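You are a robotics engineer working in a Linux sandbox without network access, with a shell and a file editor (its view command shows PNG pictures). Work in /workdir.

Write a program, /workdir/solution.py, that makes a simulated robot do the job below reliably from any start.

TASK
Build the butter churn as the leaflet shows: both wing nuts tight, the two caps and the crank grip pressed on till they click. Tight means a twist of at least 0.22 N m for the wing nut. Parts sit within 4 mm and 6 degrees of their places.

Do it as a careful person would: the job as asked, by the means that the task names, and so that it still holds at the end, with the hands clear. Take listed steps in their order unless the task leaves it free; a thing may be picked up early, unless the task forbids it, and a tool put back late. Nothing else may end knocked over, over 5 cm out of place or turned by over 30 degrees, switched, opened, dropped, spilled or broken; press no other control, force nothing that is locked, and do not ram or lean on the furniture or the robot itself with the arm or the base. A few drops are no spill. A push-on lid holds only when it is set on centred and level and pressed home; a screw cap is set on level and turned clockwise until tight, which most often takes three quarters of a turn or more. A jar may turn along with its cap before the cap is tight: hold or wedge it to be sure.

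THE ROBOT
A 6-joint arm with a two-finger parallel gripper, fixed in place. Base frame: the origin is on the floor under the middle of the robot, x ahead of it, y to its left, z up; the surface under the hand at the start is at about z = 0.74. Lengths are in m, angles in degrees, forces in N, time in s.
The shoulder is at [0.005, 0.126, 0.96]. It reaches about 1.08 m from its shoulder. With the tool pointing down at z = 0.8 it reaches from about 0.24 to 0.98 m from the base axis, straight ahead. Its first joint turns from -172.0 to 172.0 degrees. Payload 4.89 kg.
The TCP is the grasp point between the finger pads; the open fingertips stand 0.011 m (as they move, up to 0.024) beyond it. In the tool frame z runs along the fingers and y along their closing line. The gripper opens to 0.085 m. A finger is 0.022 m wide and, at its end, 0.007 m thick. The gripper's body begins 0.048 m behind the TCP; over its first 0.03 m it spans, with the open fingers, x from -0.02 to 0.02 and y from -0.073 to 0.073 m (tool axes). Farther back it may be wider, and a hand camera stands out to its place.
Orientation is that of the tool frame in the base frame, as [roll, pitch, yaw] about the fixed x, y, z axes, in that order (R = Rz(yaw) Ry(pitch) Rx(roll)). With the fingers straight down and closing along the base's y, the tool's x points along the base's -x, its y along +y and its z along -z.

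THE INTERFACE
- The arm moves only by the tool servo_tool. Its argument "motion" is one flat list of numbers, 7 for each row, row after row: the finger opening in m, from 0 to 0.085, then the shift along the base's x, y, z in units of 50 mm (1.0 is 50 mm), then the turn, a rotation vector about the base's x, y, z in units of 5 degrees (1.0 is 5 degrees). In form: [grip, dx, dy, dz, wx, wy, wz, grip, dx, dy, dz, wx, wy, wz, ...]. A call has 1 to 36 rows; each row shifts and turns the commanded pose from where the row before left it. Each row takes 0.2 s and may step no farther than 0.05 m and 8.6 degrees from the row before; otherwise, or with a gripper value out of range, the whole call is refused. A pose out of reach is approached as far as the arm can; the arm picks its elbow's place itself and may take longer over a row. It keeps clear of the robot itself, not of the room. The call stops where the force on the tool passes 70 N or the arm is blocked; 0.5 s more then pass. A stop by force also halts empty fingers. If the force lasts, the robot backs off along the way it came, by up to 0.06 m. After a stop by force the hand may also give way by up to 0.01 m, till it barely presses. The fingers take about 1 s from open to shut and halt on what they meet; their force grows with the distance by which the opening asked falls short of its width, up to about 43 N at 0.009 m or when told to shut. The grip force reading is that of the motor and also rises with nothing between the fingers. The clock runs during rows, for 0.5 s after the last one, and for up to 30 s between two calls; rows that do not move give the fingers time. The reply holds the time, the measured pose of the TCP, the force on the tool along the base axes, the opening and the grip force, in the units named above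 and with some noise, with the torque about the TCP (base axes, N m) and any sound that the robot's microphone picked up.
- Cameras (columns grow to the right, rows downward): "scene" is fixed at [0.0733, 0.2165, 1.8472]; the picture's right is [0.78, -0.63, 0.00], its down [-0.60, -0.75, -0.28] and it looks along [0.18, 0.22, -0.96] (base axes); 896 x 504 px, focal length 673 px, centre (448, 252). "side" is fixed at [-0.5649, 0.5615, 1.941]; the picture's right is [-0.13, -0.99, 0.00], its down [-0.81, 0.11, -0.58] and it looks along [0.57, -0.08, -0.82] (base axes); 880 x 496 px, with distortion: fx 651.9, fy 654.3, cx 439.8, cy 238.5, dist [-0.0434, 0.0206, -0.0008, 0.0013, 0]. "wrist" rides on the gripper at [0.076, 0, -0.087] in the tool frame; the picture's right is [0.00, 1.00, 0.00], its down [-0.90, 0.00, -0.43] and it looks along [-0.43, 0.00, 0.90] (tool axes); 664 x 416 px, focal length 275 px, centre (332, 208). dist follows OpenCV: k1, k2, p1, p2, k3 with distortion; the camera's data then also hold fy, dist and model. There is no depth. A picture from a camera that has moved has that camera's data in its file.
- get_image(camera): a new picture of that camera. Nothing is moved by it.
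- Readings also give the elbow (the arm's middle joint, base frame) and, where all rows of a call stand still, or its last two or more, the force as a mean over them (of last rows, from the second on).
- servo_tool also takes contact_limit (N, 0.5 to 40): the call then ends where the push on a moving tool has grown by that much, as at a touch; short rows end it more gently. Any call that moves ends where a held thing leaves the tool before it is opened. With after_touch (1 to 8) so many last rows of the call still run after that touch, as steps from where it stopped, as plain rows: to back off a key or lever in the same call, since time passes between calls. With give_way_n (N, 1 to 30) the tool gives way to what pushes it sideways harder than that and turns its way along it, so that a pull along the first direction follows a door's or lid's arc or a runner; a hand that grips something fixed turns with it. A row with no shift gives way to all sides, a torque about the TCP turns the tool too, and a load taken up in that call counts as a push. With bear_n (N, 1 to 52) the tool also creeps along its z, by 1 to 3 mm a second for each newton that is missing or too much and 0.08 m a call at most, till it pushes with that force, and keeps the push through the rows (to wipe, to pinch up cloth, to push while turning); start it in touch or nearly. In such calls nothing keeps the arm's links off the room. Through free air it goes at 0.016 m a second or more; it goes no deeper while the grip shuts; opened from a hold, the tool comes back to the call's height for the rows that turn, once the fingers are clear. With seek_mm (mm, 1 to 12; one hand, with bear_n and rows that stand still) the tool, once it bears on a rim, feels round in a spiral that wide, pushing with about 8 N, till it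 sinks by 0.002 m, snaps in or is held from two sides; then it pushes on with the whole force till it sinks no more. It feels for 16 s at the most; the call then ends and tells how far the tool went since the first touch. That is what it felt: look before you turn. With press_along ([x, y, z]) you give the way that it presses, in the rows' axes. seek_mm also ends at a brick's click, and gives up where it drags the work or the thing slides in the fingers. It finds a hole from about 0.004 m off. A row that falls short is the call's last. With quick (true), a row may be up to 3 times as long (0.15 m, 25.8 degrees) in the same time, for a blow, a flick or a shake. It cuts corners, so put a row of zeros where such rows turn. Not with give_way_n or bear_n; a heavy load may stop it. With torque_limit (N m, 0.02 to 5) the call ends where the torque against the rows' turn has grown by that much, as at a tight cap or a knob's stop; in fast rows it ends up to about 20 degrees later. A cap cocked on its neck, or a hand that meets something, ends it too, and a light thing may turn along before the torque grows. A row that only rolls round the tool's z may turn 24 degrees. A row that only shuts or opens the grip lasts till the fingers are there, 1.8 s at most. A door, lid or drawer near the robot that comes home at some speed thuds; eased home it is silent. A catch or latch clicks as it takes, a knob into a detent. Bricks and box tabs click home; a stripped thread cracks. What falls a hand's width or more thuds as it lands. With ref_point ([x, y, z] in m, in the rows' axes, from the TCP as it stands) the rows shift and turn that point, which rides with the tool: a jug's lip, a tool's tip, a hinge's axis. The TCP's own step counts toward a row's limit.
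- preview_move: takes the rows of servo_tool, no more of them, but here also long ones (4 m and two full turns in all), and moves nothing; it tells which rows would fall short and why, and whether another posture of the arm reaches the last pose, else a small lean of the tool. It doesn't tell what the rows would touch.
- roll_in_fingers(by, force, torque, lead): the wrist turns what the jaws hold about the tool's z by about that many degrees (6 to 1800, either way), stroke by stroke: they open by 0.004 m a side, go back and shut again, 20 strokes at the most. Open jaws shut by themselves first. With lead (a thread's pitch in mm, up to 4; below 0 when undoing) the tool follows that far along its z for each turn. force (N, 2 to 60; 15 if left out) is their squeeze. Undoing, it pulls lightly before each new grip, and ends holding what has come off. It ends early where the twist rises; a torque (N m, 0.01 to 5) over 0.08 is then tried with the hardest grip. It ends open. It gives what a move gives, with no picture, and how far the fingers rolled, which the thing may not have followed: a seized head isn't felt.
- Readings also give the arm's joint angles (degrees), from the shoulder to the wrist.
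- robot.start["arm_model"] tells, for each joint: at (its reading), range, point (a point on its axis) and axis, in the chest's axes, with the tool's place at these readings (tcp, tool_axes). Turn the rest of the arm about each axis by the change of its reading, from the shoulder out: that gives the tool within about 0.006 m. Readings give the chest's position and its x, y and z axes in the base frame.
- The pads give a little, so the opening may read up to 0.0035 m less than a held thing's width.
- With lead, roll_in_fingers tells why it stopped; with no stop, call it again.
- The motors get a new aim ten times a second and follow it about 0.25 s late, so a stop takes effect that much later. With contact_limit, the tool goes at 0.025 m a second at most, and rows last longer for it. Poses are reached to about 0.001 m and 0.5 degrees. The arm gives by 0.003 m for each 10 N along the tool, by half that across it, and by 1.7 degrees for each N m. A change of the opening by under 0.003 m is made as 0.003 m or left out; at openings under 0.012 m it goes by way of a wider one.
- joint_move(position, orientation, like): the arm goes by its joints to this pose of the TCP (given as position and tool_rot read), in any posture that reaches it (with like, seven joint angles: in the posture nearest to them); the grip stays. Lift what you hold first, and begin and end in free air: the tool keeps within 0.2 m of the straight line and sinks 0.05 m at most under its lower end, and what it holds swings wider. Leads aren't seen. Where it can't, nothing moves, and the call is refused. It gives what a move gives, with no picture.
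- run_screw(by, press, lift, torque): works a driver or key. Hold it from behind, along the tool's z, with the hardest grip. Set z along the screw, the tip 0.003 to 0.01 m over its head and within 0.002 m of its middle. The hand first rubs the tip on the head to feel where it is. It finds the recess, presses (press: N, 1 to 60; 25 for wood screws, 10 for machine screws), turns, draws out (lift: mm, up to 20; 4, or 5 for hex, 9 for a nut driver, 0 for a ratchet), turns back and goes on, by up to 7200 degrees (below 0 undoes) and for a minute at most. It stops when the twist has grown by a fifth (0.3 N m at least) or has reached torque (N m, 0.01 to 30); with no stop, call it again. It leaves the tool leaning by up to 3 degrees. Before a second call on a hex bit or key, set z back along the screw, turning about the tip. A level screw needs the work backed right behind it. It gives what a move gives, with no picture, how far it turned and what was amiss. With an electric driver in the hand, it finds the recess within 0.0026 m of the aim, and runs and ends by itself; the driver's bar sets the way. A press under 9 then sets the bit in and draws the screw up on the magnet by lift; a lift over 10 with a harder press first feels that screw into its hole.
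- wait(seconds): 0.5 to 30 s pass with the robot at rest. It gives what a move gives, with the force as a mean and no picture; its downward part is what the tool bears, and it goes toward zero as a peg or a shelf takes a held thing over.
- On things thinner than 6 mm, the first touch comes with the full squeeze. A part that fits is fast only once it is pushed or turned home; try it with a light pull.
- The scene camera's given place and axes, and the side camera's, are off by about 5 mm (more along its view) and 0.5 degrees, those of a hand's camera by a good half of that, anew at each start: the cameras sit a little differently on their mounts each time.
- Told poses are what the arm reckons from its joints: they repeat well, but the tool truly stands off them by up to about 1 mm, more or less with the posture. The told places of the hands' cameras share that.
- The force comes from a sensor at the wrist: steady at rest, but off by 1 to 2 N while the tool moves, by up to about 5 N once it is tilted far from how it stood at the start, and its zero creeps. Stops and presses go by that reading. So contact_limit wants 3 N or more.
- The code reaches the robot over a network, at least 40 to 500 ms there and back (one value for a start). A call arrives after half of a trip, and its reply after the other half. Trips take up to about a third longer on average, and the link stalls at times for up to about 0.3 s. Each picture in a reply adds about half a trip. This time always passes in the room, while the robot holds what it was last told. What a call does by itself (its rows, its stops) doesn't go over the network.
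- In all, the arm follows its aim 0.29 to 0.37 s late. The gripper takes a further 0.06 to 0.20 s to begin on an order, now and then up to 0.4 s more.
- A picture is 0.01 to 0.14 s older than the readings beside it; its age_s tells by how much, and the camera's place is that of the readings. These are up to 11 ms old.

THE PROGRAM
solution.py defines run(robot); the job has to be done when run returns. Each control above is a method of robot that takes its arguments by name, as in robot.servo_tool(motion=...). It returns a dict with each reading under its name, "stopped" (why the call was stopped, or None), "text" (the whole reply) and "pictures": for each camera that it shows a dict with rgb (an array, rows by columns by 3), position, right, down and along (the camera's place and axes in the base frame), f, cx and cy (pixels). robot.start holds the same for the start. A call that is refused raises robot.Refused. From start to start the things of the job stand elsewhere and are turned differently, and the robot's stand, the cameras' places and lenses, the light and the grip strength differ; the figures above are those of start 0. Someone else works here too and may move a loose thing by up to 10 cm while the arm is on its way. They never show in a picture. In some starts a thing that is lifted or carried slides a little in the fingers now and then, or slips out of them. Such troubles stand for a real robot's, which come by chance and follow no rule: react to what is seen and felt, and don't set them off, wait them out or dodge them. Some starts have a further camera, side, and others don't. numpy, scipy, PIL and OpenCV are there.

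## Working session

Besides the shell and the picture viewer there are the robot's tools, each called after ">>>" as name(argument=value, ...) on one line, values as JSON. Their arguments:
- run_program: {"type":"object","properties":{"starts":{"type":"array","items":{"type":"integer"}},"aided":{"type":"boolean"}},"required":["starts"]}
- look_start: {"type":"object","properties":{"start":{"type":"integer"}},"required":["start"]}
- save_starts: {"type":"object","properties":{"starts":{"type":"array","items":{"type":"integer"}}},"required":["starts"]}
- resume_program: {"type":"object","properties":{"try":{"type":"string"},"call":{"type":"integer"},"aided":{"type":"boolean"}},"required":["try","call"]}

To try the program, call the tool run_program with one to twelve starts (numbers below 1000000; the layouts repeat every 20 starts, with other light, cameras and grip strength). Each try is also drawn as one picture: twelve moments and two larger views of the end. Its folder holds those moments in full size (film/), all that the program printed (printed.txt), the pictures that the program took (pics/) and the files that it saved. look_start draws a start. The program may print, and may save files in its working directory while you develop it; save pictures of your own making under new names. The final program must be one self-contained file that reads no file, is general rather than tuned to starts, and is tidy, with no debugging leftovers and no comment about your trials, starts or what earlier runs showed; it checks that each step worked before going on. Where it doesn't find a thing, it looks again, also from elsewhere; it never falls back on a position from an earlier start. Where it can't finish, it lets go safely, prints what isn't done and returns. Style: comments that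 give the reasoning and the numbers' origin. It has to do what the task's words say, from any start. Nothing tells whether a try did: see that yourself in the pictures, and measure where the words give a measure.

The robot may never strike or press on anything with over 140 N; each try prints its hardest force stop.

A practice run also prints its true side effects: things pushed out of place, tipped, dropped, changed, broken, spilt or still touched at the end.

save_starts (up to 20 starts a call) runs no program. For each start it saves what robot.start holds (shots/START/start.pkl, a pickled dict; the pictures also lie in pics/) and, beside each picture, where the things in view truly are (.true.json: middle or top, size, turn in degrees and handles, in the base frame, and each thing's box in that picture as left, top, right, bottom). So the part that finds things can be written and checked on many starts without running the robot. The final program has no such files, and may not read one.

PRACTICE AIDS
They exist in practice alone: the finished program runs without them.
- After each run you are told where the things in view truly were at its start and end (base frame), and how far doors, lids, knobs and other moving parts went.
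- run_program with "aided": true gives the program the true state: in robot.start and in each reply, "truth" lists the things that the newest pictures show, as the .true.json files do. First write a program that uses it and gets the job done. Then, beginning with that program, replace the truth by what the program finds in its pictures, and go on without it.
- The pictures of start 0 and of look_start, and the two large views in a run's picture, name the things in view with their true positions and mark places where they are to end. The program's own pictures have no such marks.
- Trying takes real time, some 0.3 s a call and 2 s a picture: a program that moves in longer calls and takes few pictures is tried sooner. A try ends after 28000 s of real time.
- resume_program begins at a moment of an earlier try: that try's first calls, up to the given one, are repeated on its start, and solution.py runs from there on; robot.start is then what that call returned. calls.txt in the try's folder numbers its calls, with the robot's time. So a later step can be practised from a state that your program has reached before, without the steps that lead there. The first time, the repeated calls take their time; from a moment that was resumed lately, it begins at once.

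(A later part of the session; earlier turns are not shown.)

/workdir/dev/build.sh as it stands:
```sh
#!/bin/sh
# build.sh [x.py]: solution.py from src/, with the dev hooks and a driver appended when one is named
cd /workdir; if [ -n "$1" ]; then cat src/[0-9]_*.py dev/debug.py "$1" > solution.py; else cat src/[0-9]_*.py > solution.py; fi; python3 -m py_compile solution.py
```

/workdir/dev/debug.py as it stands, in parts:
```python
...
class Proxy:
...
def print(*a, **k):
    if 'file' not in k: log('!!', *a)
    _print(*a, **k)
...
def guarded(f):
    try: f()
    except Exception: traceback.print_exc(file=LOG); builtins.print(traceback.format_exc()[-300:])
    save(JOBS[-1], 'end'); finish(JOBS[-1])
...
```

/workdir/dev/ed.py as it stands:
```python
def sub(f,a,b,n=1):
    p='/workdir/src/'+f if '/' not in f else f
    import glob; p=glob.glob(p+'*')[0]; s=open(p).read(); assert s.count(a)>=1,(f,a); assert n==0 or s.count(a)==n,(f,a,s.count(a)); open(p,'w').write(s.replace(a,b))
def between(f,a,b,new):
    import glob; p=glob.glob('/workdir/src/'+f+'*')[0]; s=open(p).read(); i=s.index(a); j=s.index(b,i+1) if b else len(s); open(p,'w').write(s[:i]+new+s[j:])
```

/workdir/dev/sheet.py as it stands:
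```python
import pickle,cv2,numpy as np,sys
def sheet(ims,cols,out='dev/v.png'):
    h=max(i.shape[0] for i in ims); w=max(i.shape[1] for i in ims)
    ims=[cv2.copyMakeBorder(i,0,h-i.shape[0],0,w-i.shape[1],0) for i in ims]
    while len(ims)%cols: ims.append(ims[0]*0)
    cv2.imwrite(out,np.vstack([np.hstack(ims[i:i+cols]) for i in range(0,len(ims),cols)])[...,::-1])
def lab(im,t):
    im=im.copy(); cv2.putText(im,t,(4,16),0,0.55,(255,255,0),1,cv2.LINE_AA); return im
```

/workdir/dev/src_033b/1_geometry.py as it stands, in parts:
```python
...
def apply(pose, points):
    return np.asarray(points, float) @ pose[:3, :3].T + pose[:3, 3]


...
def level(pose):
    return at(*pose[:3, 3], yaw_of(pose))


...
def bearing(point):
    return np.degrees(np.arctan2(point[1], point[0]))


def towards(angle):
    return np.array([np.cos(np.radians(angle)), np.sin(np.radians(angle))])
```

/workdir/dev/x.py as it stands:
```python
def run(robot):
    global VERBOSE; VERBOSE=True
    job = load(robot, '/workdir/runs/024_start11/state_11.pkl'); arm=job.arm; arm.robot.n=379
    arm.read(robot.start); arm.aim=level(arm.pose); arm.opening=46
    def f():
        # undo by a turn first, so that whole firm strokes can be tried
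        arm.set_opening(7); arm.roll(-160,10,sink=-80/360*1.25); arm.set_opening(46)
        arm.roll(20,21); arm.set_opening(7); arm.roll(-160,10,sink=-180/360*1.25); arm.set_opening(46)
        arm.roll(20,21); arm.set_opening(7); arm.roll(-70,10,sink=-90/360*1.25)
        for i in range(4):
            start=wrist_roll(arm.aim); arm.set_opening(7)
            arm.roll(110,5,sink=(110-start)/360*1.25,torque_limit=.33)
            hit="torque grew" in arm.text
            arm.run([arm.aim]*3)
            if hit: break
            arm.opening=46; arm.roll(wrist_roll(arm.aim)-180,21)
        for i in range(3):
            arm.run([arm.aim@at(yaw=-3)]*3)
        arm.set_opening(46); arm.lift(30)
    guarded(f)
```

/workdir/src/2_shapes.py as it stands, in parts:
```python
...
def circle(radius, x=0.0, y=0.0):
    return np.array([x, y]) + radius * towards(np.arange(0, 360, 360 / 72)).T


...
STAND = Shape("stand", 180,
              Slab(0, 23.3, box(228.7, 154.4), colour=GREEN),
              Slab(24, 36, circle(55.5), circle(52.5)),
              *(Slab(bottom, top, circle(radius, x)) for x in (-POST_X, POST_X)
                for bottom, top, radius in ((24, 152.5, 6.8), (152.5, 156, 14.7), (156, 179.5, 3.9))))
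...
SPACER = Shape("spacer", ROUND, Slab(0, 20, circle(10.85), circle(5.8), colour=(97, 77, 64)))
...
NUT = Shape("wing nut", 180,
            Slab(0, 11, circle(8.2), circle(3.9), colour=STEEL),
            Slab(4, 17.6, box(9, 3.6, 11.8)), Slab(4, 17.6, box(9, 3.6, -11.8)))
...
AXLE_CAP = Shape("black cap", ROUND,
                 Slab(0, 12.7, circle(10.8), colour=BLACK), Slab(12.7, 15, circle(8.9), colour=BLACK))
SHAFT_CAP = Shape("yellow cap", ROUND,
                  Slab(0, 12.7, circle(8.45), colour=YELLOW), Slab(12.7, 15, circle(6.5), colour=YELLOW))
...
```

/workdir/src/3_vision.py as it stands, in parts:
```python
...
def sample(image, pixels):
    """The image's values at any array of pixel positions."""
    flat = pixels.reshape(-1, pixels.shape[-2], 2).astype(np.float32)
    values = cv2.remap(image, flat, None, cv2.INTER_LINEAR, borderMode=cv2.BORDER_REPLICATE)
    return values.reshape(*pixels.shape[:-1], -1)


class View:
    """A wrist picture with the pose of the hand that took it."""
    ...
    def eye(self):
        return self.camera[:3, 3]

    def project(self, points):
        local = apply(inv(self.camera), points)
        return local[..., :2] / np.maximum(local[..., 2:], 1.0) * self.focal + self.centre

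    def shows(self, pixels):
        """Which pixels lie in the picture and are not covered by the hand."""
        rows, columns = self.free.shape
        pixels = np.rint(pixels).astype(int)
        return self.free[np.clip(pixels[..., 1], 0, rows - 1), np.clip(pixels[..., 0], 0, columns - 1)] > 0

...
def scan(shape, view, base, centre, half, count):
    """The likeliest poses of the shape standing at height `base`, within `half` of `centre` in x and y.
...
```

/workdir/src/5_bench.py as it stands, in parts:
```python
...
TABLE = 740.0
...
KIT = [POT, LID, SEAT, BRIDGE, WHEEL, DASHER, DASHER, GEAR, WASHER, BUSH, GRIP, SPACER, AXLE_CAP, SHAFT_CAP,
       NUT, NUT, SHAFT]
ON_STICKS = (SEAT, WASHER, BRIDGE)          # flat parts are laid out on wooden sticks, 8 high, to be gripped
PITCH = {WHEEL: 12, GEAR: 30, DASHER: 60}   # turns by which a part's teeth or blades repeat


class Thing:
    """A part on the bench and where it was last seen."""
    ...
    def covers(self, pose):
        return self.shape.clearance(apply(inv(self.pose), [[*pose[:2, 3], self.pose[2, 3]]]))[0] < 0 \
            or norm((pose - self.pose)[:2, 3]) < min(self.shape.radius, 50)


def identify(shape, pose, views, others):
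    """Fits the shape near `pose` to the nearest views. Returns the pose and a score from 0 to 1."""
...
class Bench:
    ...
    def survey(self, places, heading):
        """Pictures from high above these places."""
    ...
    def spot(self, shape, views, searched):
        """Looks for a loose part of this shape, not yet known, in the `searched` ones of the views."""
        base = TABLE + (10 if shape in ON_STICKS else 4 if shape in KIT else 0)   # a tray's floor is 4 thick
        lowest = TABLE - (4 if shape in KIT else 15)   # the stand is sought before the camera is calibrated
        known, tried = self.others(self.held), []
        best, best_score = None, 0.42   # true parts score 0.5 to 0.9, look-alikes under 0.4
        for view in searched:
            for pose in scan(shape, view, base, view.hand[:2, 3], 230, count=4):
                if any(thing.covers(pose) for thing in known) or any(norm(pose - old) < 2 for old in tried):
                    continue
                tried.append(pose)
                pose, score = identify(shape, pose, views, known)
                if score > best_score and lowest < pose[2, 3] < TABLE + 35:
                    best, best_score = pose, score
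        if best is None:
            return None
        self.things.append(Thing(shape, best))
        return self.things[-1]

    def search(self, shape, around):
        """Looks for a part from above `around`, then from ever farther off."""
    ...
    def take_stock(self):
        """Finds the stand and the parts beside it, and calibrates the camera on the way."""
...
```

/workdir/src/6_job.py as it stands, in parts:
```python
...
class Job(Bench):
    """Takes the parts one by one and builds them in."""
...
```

View /workdir/dev/v.png

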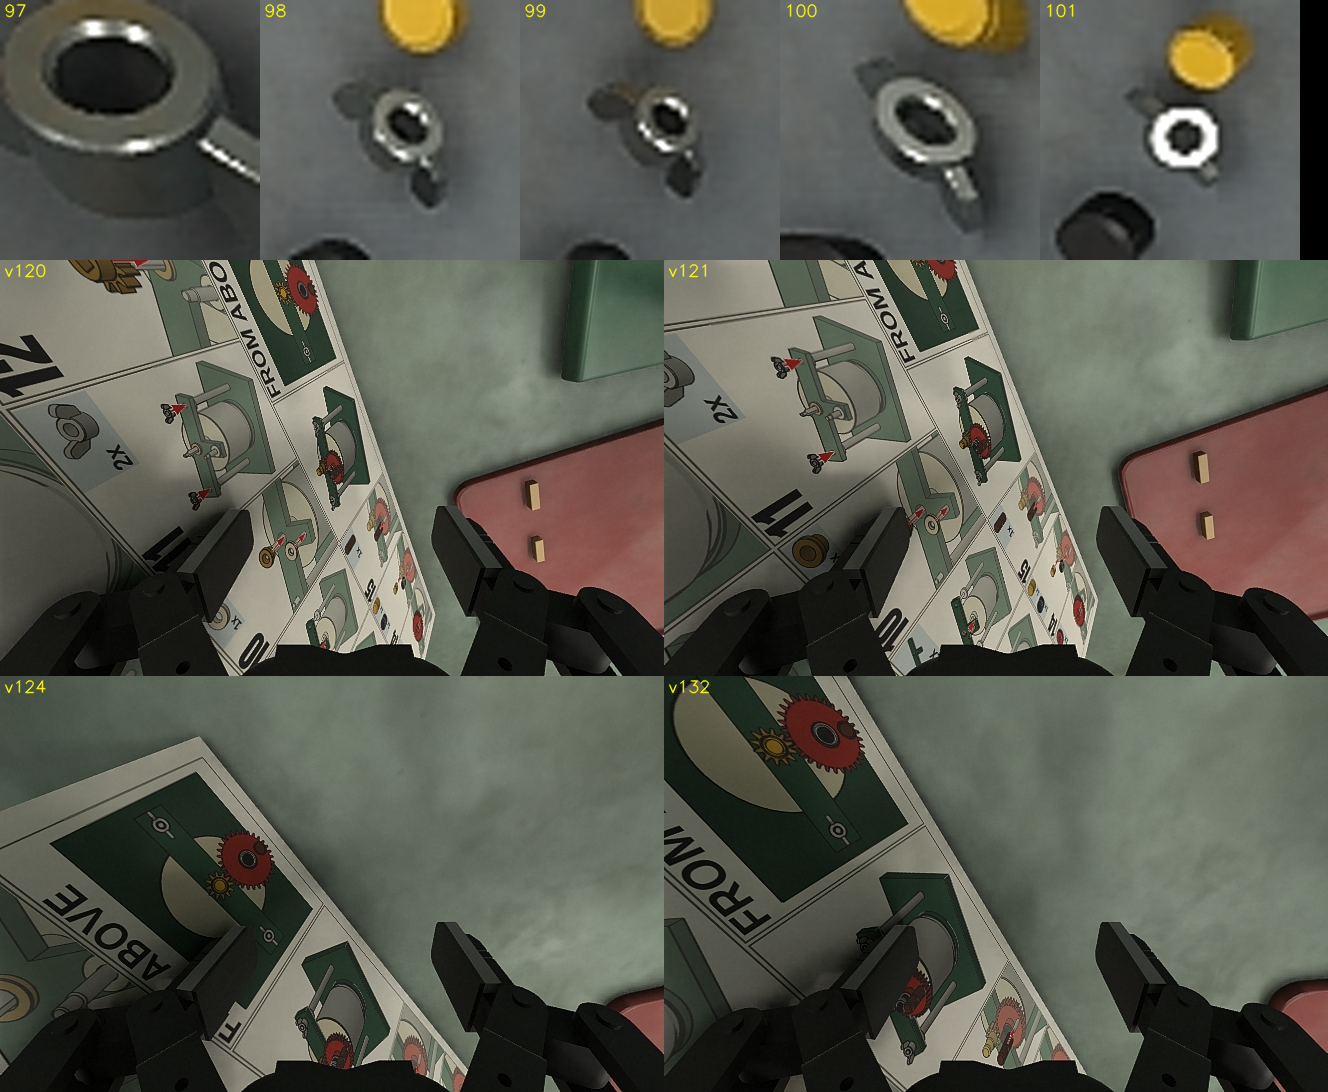

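```bash
cd /workdir/dev; cat > t13.py <<'E'
from lib import *
from multiprocessing import Pool
SH={s.name:s for s in [STAND,*KIT]}
def busy(view,pixels):
    around = sample(view.image, pixels[:, None] + 2.5 * towards(np.arange(0, 360, 60)).T)
    contrast = norm(np.ptp(around, axis=1), axis=1) / (norm(around.mean(1), axis=1) + 20)
    return np.clip((contrast - 0.15) / 0.2, 0, 1)
def meas(shape,pose,views,known):
    middle=apply(pose,[0,0,shape.height/2])
    views=sorted((v for v in views if v.shows(v.project(middle))),key=lambda v:norm(v.eye[:2]-middle[:2]))[:4]
    pts=apply(level(pose),[(*xy,0) for g in range(8,50,6) for xy in circle(shape.radius+g)]); A=[]
    for v in views:
        px=v.project(pts); ok=v.shows(px)
        if ok.sum()>50: A.append(busy(v,px)[ok].mean())
    return np.mean(A),np.min(A),np.max(A)
def load(run):
    V,C,mount=pickle.load(open(run+'/views.pkl','rb')); return [View(a,b,mount,c) for a,b,c in V]
def true(run):
    cv2.setNumThreads(1)
    S=pickle.load(open(run+'/state_0.pkl','rb')); vs=load(run)[:10]
    return [(n,*meas(SH[n],p,vs,())) for n,p,b in S['things']]
if __name__=='__main__':
    R=sum(Pool(2).map(true,sorted(glob.glob('/workdir/runs/03[036]_start*'))),[])
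    for n in SH: a=np.array([r[1:] for r in R if r[0]==n]); print(f'{n:14s} mean',a.mean(0),'max',a.max(0))
    run='/workdir/runs/036_start319'; vs=load(run); S=pickle.load(open(run+'/state_11.pkl','rb'))
    known=[Thing(SH[n],p) for n,p,b in S['things']]; stand=known[0].pose; views=vs[98:120]
    for shape in dict.fromkeys(KIT):
        res=[]
        for v in views:
            for pose in scan(shape,v,TABLE+4,v.hand[:2,3],230,4):
                if any(t.covers(pose) for t in known): continue
                p,sc=identify(shape,pose,views,known)
                if sc>.36 and 736<p[2,3]<775: res.append((sc,apply(inv(stand),p[:3,3]).round(),np.array(meas(shape,p,views,known))))
        print(shape.name,len(res))
        for r in sorted(res,key=lambda r:-r[0])[:4]: print(f'    {r[0]:.2f}',r[1],r[2])
E
time OMP_NUM_THREADS=1 python3 t13.py
```

```text
stand          mean [0.12 0.1  0.14] max [0.17 0.15 0.19]
pot            mean [0.21 0.17 0.25] max [0.24 0.21 0.29]
splash lid     mean [0.21 0.16 0.26] max [0.25 0.21 0.32]
rubber seat    mean [0.25 0.18 0.31] max [0.31 0.21 0.4 ]
bridge         mean [0.09 0.06 0.13] max [0.13 0.11 0.22]
crank wheel    mean [0.1  0.06 0.13] max [0.14 0.11 0.2 ]
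dasher         mean [0.16 0.12 0.21] max [0.22 0.18 0.3 ]
small gear     mean [0.1  0.07 0.12] max [0.16 0.11 0.25]
thrust washer  mean [0.1  0.08 0.12] max [0.11 0.1  0.15]
flanged bush   mean [0.13 0.09 0.18] max [0.2  0.17 0.25]
crank grip     mean [0.17 0.11 0.23] max [0.26 0.22 0.3 ]
spacer         mean [0.18 0.12 0.24] max [0.25 0.19 0.38]
black cap      mean [0.06 0.03 0.09] max [0.09 0.07 0.19]
yellow cap     mean [0.07 0.03 0.1 ] max [0.09 0.05 0.12]
wing nut       mean [0.1  0.06 0.13] max [0.18 0.12 0.24]
shaft          mean [0.23 0.2  0.26] max [0.27 0.25 0.32]
pot 0
splash lid 0
rubber seat 0
bridge 0
crank wheel 0
dasher 0
small gear 0
thrust washer 0
flanged bush 0
crank grip 0
spacer 5
    0.43 [-189. -107.    3.] [0.23 0.18 0.26]
    0.43 [-189. -107.    3.] [0.23 0.18 0.26]
    0.43 [-189. -107.    3.] [0.23 0.18 0.26]
    0.43 [-189. -107.    3.] [0.23 0.18 0.26]
black cap 3
    0.40 [355.  80.  -2.] [0.15 0.13 0.21]
    0.38 [355.  79.  -2.] [0.15 0.13 0.21]
    0.38 [355.  79.  -2.] [0.15 0.13 0.21]
yellow cap 2
    0.50 [346.  46.   1.] [0.11 0.08 0.16]
    0.37 [346.  45.   5.] [0.11 0.08 0.15]
wing nut 4
    0.39 [-36. 242.   6.] [0.36 0.34 0.38]
    0.37 [-317.  219.    8.] [0.48 0.39 0.58]
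    0.37 [  3. 248.   4.] [0.41 0.33 0.59]
    0.36 [355.  72.  -1.] [0.11 0.09 0.14]
shaft 0
real	2m56.112s
user	2m51.687s
sys	0m8.483s
```

```bash
cd /workdir/dev; cat > e8.py <<'E'
from ed import *
sub('5','''        best, best_score = None, 0.42   # true parts score 0.5 to 0.9, look-alikes under 0.4
''','''        best, best_score = None, LIKELY
''')
sub('5','''        if best is None:
            return None
''','''        if best is not None and best_score < SURE and shape in KIT:
            # The leaflet's print may match by chance, but not again from elsewhere; and the hand must not go low there.
            heading = bearing(best[:2, 3])
            fresh = self.survey([best[:2, 3] + way * towards(heading) for way in (-45, 45)], heading)
            if identify(shape, best, fresh, known)[1] < LIKELY:
                return None
        if best is None:
            return None
''')
sub('5','''# turns by which a part's teeth or blades repeat
''','''# turns by which a part's teeth or blades repeat
LIKELY, SURE = 0.42, 0.55                   # a true part scores 0.5 to 0.9, a look-alike up to 0.5
''')
E
python3 e8.py; cat > x4.py <<'E'
_id = identify
def identify(shape, pose, views, others):
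    out = _id(shape, pose, views, others)
    if sys._getframe(1).f_code.co_name == 'spot' and 'fresh' in sys._getframe(1).f_locals:
        SC.append(f'{shape.name[-6:]} {sys._getframe(1).f_locals["best_score"]:.2f}>{out[1]:.2f}')
    return out
SC = []
def run(robot):
    global SURE
    job = Job(Proxy(robot, 0))
    def f():
        global SURE
        SURE = 1; job.take_stock(); print(len(job.things), ', '.join(SC)); SC.clear(); SURE = .55
        for shape in (NUT, SPACER, SHAFT_CAP, AXLE_CAP):
            try: t = job.search(shape, apply(job.things[0].pose, (0, 100, 0)))[0]; print('FALSE', shape.name, apply(inv(job.things[0].pose), t.pose[:3, 3]))
            except Trouble as e: pass
        print(', '.join(SC))
    guarded(f)
E
cd ..; dev/build.sh dev/x4.py
```

```text
(no output)
```

>>> run_program(starts=[319,313,317])

```text
start 319: the program ran to its end; ended at 431 s after 215 calls; force stops 0; side effects: none; picture: runs/037_start319/film.png
truly, at the start (base frame, m): churn stand middle [0.259, 0.468, 0.83], turned -53.0 degrees; rubber seat middle [0.179, 0.723, 0.754], turned -45.0 degrees; churn pot middle [0.083, 0.837, 0.796], turned 82.0 degrees; square shaft middle [0.059, 0.554, 0.83], turned -45.0 degrees; wooden dasher middle [0.009, 0.617, 0.754], turned -45.0 degrees; wooden dasher middle [0.099, 0.651, 0.754], turned -45.0 degrees; wooden spacer middle [0.357, 0.242, 0.754], turned -40.0 degrees; splash lid middle [-0.047, 0.716, 0.754], turned -45.0 degrees; churn bridge middle [0.667, 0.284, 0.777], turned 151.0 degrees; flanged bush middle [0.399, 0.292, 0.75], turned -40.0 degrees; small gear middle [0.411, 0.197, 0.756], turned -40.0 degrees; thrust washer middle [0.453, 0.246, 0.754], turned -40.0 degrees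; crank wheel middle [0.523, 0.121, 0.761], turned -40.0 degrees; wing nut middle [0.452, 0.345, 0.753], turned 30.0 degrees; wing nut middle [0.506, 0.313, 0.753], turned 30.0 degrees; shaft cap middle [0.506, 0.221, 0.751], turned -40.0 degrees
truly, at the end (base frame, m): churn stand middle [0.259, 0.468, 0.83], turned -53.0 degrees; rubber seat middle [0.179, 0.723, 0.754], turned -45.0 degrees; churn pot middle [0.083, 0.837, 0.796], turned 82.0 degrees; square shaft middle [0.059, 0.554, 0.83], turned -45.0 degrees; wooden dasher middle [0.009, 0.617, 0.754], turned -45.0 degrees; wooden dasher middle [0.099, 0.651, 0.754], turned -45.0 degrees; wooden spacer middle [0.357, 0.242, 0.754], turned -40.0 degrees; splash lid middle [-0.047, 0.716, 0.754], turned -45.0 degrees; churn bridge middle [0.667, 0.284, 0.777], turned 151.0 degrees; flanged bush middle [0.399, 0.292, 0.75], turned -40.0 degrees; small gear middle [0.411, 0.197, 0.756], turned -40.0 degrees; thrust washer middle [0.453, 0.246, 0.754], turned -40.0 degrees; crank wheel middle [0.523, 0.121, 0.761], turned -40.0 degrees; wing nut middle [0.452, 0.345, 0.753], turned 30.0 degrees; wing nut middle [0.506, 0.313, 0.753], turned 30.0 degrees; shaft cap middle [0.506, 0.221, 0.751], turned -40.0 degrees
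18 pot 0.62>0.66, sh lid 0.88>0.90, r seat 0.77>0.82, bridge 0.83>0.79,  wheel 0.77>0.79, dasher 0.81>0.87, dasher 0.76>0.86, l gear 0.77>0.74, washer 0.86>0.91, d bush 0.79>0.89, k grip 0.77>0.73, spacer 0.80>0.74, ck cap 0.69>0.63, ow cap 0.63>0.49, ng nut 0.71>0.75, ng nut 0.61>0.76, shaft 0.62>0.63
FALSE wing nut [-22.29 242.94   6.22]
FALSE black cap [-494.88  125.78    6.81]
ng nut 0.51>0.20, ng nut 0.44>0.44, spacer 0.44>0.41, spacer 0.44>0.39, ow cap 0.45>0.00

start 313: the program ran to its end; ended at 483 s after 223 calls; force stops 0; side effects: none; picture: runs/037_start313/film.png
truly, at the start (base frame, m): churn stand middle [0.414, 0.512, 0.83], turned -45.0 degrees; rubber seat middle [0.285, 0.688, 0.754], turned -45.0 degrees; churn pot middle [0.158, 0.79, 0.796], turned 47.0 degrees; square shaft middle [0.165, 0.518, 0.83], turned -45.0 degrees; wooden dasher middle [0.115, 0.582, 0.754], turned -45.0 degrees; wooden dasher middle [0.205, 0.615, 0.754], turned -45.0 degrees; wooden spacer middle [0.455, 0.224, 0.754], turned -40.0 degrees; splash lid middle [0.059, 0.681, 0.754], turned -45.0 degrees; churn bridge middle [0.769, 0.277, 0.777], turned -24.0 degrees; flanged bush middle [0.497, 0.274, 0.75], turned -40.0 degrees; small gear middle [0.509, 0.179, 0.756], turned -40.0 degrees; thrust washer middle [0.551, 0.228, 0.754], turned -40.0 degrees; crank wheel middle [0.621, 0.103, 0.761], turned -40.0 degrees; wing nut middle [0.549, 0.328, 0.753], turned 30.0 degrees; wing nut middle [0.603, 0.295, 0.753], turned 30.0 degrees; shaft cap middle [0.604, 0.203, 0.751], turned -40.0 degrees
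truly, at the end (base frame, m): churn stand middle [0.414, 0.512, 0.83], turned -45.0 degrees; rubber seat middle [0.285, 0.688, 0.754], turned -45.0 degrees; churn pot middle [0.158, 0.79, 0.796], turned 47.0 degrees; square shaft middle [0.165, 0.518, 0.83], turned -45.0 degrees; wooden dasher middle [0.115, 0.582, 0.754], turned -45.0 degrees; wooden dasher middle [0.205, 0.615, 0.754], turned -45.0 degrees; wooden spacer middle [0.455, 0.224, 0.754], turned -40.0 degrees; splash lid middle [0.059, 0.681, 0.754], turned -45.0 degrees; churn bridge middle [0.769, 0.277, 0.777], turned -24.0 degrees; flanged bush middle [0.497, 0.274, 0.75], turned -40.0 degrees; small gear middle [0.509, 0.179, 0.756], turned -40.0 degrees; thrust washer middle [0.551, 0.228, 0.754], turned -40.0 degrees; crank wheel middle [0.621, 0.103, 0.761], turned -40.0 degrees; wing nut middle [0.549, 0.328, 0.753], turned 30.0 degrees; wing nut middle [0.603, 0.295, 0.753], turned 30.0 degrees; shaft cap middle [0.604, 0.203, 0.751], turned -40.0 degrees
18 pot 0.58>0.57, sh lid 0.80>0.92, r seat 0.74>0.79, bridge 0.70>0.68,  wheel 0.72>0.73, dasher 0.76>0.84, dasher 0.72>0.84, l gear 0.75>0.68, washer 0.81>0.92, d bush 0.72>0.86, k grip 0.73>0.74, spacer 0.71>0.71, ck cap 0.65>0.61, ow cap 0.56>0.46, ng nut 0.63>0.73, ng nut 0.62>0.75, shaft 0.63>0.59
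FALSE spacer [-25.49 234.46  -0.78]
spacer 0.46>0.38, spacer 0.44>0.43

start 317: the program ran to its end; ended at 504 s after 215 calls; force stops 0; side effects: none; picture: runs/037_start317/film.png
truly, at the start (base frame, m): churn stand middle [0.425, 0.49, 0.83], turned -44.0 degrees; rubber seat middle [0.309, 0.735, 0.754], turned -36.0 degrees; churn pot middle [0.183, 0.821, 0.796], turned -36.0 degrees; square shaft middle [0.216, 0.549, 0.83], turned -36.0 degrees; wooden dasher middle [0.157, 0.605, 0.754], turned -36.0 degrees; wooden dasher middle [0.241, 0.651, 0.754], turned -36.0 degrees; wooden spacer middle [0.457, 0.199, 0.754], turned -38.0 degrees; splash lid middle [0.086, 0.694, 0.754], turned -36.0 degrees; churn bridge middle [0.762, 0.222, 0.777], turned -35.0 degrees; flanged bush middle [0.497, 0.25, 0.75], turned -38.0 degrees; small gear middle [0.511, 0.155, 0.756], turned -38.0 degrees; thrust washer middle [0.552, 0.206, 0.754], turned -38.0 degrees; crank wheel middle [0.626, 0.083, 0.761], turned -38.0 degrees; wing nut middle [0.548, 0.305, 0.753], turned 32.0 degrees; wing nut middle [0.602, 0.274, 0.753], turned 32.0 degrees; shaft cap middle [0.606, 0.182, 0.751], turned -38.0 degrees
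truly, at the end (base frame, m): churn stand middle [0.425, 0.49, 0.83], turned -44.0 degrees; rubber seat middle [0.309, 0.735, 0.754], turned -36.0 degrees; churn pot middle [0.183, 0.821, 0.796], turned -36.0 degrees; square shaft middle [0.216, 0.549, 0.83], turned -36.0 degrees; wooden dasher middle [0.157, 0.605, 0.754], turned -36.0 degrees; wooden dasher middle [0.241, 0.651, 0.754], turned -36.0 degrees; wooden spacer middle [0.457, 0.199, 0.754], turned -38.0 degrees; splash lid middle [0.086, 0.694, 0.754], turned -36.0 degrees; churn bridge middle [0.762, 0.222, 0.777], turned -35.0 degrees; flanged bush middle [0.497, 0.25, 0.75], turned -38.0 degrees; small gear middle [0.511, 0.155, 0.756], turned -38.0 degrees; thrust washer middle [0.552, 0.206, 0.754], turned -38.0 degrees; crank wheel middle [0.626, 0.083, 0.761], turned -38.0 degrees; wing nut middle [0.548, 0.305, 0.753], turned 32.0 degrees; wing nut middle [0.602, 0.274, 0.753], turned 32.0 degrees; shaft cap middle [0.606, 0.182, 0.751], turned -38.0 degrees
18 pot 0.55>0.55, sh lid 0.89>0.92, r seat 0.74>0.80, bridge 0.74>0.69,  wheel 0.75>0.73, dasher 0.80>0.86, dasher 0.70>0.86, l gear 0.74>0.69, washer 0.84>0.91, d bush 0.79>0.85, k grip 0.77>0.69, spacer 0.76>0.73, ck cap 0.67>0.59, ow cap 0.59>0.50, ng nut 0.66>0.77, ng nut 0.64>0.76, shaft 0.61>0.64
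FALSE spacer [-10.92 171.89   2.75]
FALSE yellow cap [343.24 -95.62   5.76]
ng nut 0.44>0.41, ng nut 0.43>0.40, ng nut 0.43>0.40, spacer 0.43>0.48
```

```bash
cd /workdir; ls; ls dev; cat src/5_bench.py
```

```text
__pycache__
dev
pics
runs
shots
solution.py
src
start0
base.py
build.sh
debug.py
dry.py
e0.py
e1.py
e2.py
e3.py
e4.py
e5.py
e6.py
e7.py
e8.py
ed.py
full.py
hand.pkl
lib.py
m1.py
m2.py
m3.py
m4.py
m5.py
m6.py
m7.py
m8.py
m_scene0.png
m_scene1.png
m_wrist0.png
m_wrist1.png
meas.py
mont.py
p1.py
p2.py
sheet.py
show.py
src_024
src_027
src_033b
stats.py
survey0.py
t.py
t1.py
t10.py
t11.py
t12.py
t13.py
t2.py
t3.py
t4.py
t5.py
t6.py
t7.py
t8.py
t9.py
tab.py
v.png
v1.png
v2.png
x.py
x1.py
x2.py
x3.py
x4.py
z.py
# ------------------------------------------------------------------------------------------- bench

TABLE = 740.0
SURVEY_HEIGHT = 1025.0   # of the TCP: the open fingertips pass 9 over the leaflet, the tallest thing on the table
KIT = [POT, LID, SEAT, BRIDGE, WHEEL, DASHER, DASHER, GEAR, WASHER, BUSH, GRIP, SPACER, AXLE_CAP, SHAFT_CAP,
       NUT, NUT, SHAFT]
ON_STICKS = (SEAT, WASHER, BRIDGE)          # flat parts are laid out on wooden sticks, 8 high, to be gripped
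PITCH = {WHEEL: 12, GEAR: 30, DASHER: 60}   # turns by which a part's teeth or blades repeat
LIKELY, SURE = 0.42, 0.55                   # a true part scores 0.5 to 0.9, a look-alike up to 0.5


class Thing:
    """A part on the bench and where it was last seen."""

    def __init__(self, shape, pose):
        self.shape, self.pose, self.built = shape, pose, False

    def covers(self, pose):
        return self.shape.clearance(apply(inv(self.pose), [[*pose[:2, 3], self.pose[2, 3]]]))[0] < 0 \
            or norm((pose - self.pose)[:2, 3]) < min(self.shape.radius, 50)


def identify(shape, pose, views, others):
    """Fits the shape near `pose` to the nearest views. Returns the pose and a score from 0 to 1."""
    middle = apply(pose, [0, 0, shape.height / 2])
    views = sorted((view for view in views if view.shows(view.project(middle))),
                   key=lambda view: norm(view.eye[:2] - middle[:2]))[:4]
    if len(views) < 2:   # only from two places can a thing be told from its picture on the leaflet
        return pose, 0.0
    lean = 6 if shape is BRIDGE else 0   # long enough to lie across a tray's rim
    rise = 0 if shape is SHAFT else 5    # its upright edges tell nothing of its height
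    pose, share = fit(shape, pose, views, (3, 3, rise, lean, lean, 5 if shape.period else 0), others,
                      reaches=(8, 6, 4, 3, 2, 2) if shape.radius > 45 else (4, 3, 2, 2))
    return pose, share * np.sqrt(colour_match(shape, pose, views))


def best_fit(shape, starts, views, spread, others=(), **options):
    """Like fit, from several starting poses. The first start wins unless another is clearly better."""
    spread = np.array(spread) * [1, 1, 1, 1, 1, shape.period != ROUND]
    fits = [fit(shape, pose, views, spread, others, **options) for pose in starts]
    return max(fits, key=lambda result: result[1] + 0.02 * (result is fits[0]))


def with_turns(shape, poses):
    """The poses, each also turned either way: a fit bridges only a third of a tooth, or about 8 degrees."""
    third = min(PITCH.get(shape, 45), 45) / 3
    turns = (0, -third, third) if 0 < shape.period and shape.radius < 45 else (0,)
    return [pose @ at(yaw=turn) for pose in poses for turn in turns]


def true_turn(shape, pose, view):
    """Of the turns in which its teeth or blades look alike, the one whose pin or square hole the view shows."""
    twins = [pose @ at(yaw=turn) for turn in range(0, shape.period, PITCH[shape])]
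    if shape is WHEEL:   # the steel pin mirrors the red wheel, but for its top
        top = np.c_[circle(2, 0, CRANK_Y), np.full(72, shape.height)]
        colours = np.array([sample(view.image, view.project(apply(twin, top))).mean(0) for twin in twins])
        return twins[np.argmin(colours[:, 0] / colours.sum(1))]
    hole = Shape("hole", 90, Slab(shape.height, shape.height, diamond(8.1)))
    return max(twins, key=lambda twin: fit(hole, twin, [view], (0.3, 0.3, 0.5, 0, 0, 0.5), reaches=(2, 2))[1])


def leans(pose, view):
    """Poses that the shaft may have: it stands loose in its socket, with its tip up to 16 off either way."""
    upright = level(pose)
    tips = scan(Shape("tip", 90, *SHAFT.slabs[2:]), view, upright[2, 3], upright[:2, 3], 16, count=8)
    turns = [np.degrees(np.cross([0, 0, 1], (tip - upright)[:3, 3])) / SHAFT.height for tip in tips]
    return [frame(upright[:3, 3], turn) @ at(yaw=yaw_of(upright)) for turn in [(0, 0, 0), *turns]]


class Bench:
    """Knows where things are, and moves the hand between them."""

    def __init__(self, robot):
        self.arm = Arm(robot)
        self.things = []
        self.held, self.in_hand = None, None

    def others(self, thing=None):
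        """What may be in the way of `thing`, the part in the fingers included."""
        if self.held:
            self.held.pose = self.arm.pose @ self.in_hand
        return [other for other in self.things if other is not thing]

    def safe_height(self, start, end):
        """The lowest TCP height at which the hand and its load pass over everything between two places."""
        hang, girth = finger_length(self.arm.width), 60.0
        if self.held:
            hang = max(hang, -self.in_hand[2, 3]) + self.held.shape.radius * np.sin(np.radians(tilt_of(self.in_hand)))
            girth = max(girth, norm(self.in_hand[:2, 3]) + self.held.shape.radius)
        way, height = np.linspace(start[:2, 3], end[:2, 3], 40), TABLE + 30 + hang
        for thing in self.others(self.held):
            gap = norm(way - thing.pose[:2, 3], axis=1).min() - thing.shape.radius
            top = thing.pose[2, 3] + thing.shape.height + 15
            # The camera stands out to 110 from the fingers, but no lower than 50 above the TCP.
            height = max(height, top + hang if gap < girth + 10 else top - 50 if gap < 120 else 0)
        return height

    def travel(self, goal):
        """Up, across and down to `goal`; where the hand dips in between things, it feels its way."""
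        start = self.arm.aim
        height = max(self.safe_height(start, goal), start[2, 3], goal[2, 3])
        corners = [within_reach(at(z=height - pose[2, 3]) @ pose) for pose in (start, goal) if pose[2, 3] < height - 1]
        dip = max(self.safe_height(goal, goal) - 12 - goal[2, 3], 0)
        self.arm.move(*corners, at(z=dip) @ goal)
        if dip and self.arm.run(path(self.arm.aim, goal, 4) + [goal], contact_limit=8):
            raise Trouble("the hand met something on its way down")

    def rise(self):
        """Straight up until the hand and its load are above all that stands there."""
        self.arm.lift(max(self.safe_height(self.arm.aim, self.arm.aim) - self.arm.aim[2, 3], 0), pace=20)

    def survey(self, places, heading):
        """Pictures from high above these places."""
        views, height = [], SURVEY_HEIGHT
        if self.held:
            height -= self.in_hand[2, 3]
        else:
            self.arm.opening = OPEN
        for place in places:
            self.travel(within_reach(at(*place[:2], height, heading)))
            views.append(self.arm.look())
            for slab in self.held.shape.slabs if self.held else ():
                views[-1].cover(apply(self.arm.pose @ self.in_hand,
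                                      [(*xy, z) for xy in slab.loops[0] for z in (slab.bottom, slab.top)]))
        return views

    def spot(self, shape, views, searched):
        """Looks for a loose part of this shape, not yet known, in the `searched` ones of the views."""
        base = TABLE + (10 if shape in ON_STICKS else 4 if shape in KIT else 0)   # a tray's floor is 4 thick
        lowest = TABLE - (4 if shape in KIT else 15)   # the stand is sought before the camera is calibrated
        known, tried = self.others(self.held), []
        best, best_score = None, LIKELY
        for view in searched:
            for pose in scan(shape, view, base, view.hand[:2, 3], 230, count=4):
                if any(thing.covers(pose) for thing in known) or any(norm(pose - old) < 2 for old in tried):
                    continue
                tried.append(pose)
                pose, score = identify(shape, pose, views, known)
                if score > best_score and lowest < pose[2, 3] < TABLE + 35:
                    best, best_score = pose, score
        if best is not None and best_score < SURE and shape in KIT:
            # The leaflet's print may match by chance, but not again from elsewhere; and the hand must not go low there.
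            heading = bearing(best[:2, 3])
            fresh = self.survey([best[:2, 3] + way * towards(heading) for way in (-45, 45)], heading)
            if identify(shape, best, fresh, known)[1] < LIKELY:
                return None
        if best is None:
            return None
        self.things.append(Thing(shape, best))
        return self.things[-1]

    def search(self, shape, around):
        """Looks for a part from above `around`, then from ever farther off."""
        views = []
        for distance, count in ((40, 2), (200, 6), (400, 12)):
            for angle in bearing(around) + 90 + np.arange(count) * 360 / count:
                place = around[:2] + distance * towards(angle)
                views += self.survey([place], bearing(place))
                thing = len(views) > 1 and self.spot(shape, views, views[-2:])
                if thing:
                    return thing, views
        raise Trouble(f"the {shape.name} is nowhere to be seen")

    def take_stock(self):
        """Finds the stand and the parts beside it, and calibrates the camera on the way."""
        # The scene camera was put up to watch the work, so the search begins where it points.
        scene = self.arm.robot.start["pictures"]["scene"]
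        eye, along = 1000 * np.array(scene["position"]), np.array(scene["along"])
        self.arm.lift(max(SURVEY_HEIGHT - self.arm.pose[2, 3], 0))
        stand, views = self.search(STAND, eye + along * (TABLE - eye[2]) / along[2])
        # The stand looks the same from both sides; its y axis is taken to point away from the robot.
        if abs(wrap(yaw_of(stand.pose) + 90 - bearing(stand.pose[:2, 3]))) > 90:
            stand.pose = stand.pose @ at(yaw=180)
        stand.built = True
        # One view covers about 400 x 300; these overlap, so that all within an arm's length is seen twice.
        places = [(side * x, y, 0) for side in (-1, 1)
                  for x, y in ((210, -130), (380, -90), (380, 130), (210, 110))[::-side]]
        sides = self.survey(apply(stand.pose, places), yaw_of(stand.pose) + 90)
        views += sides
        self.arm.mount = calibrate(views)
        for view in views:
            view.mount = self.arm.mount
        stand.pose, _ = identify(STAND, stand.pose, views, ())
        for shape in KIT:
            self.spot(shape, views, sides)
```

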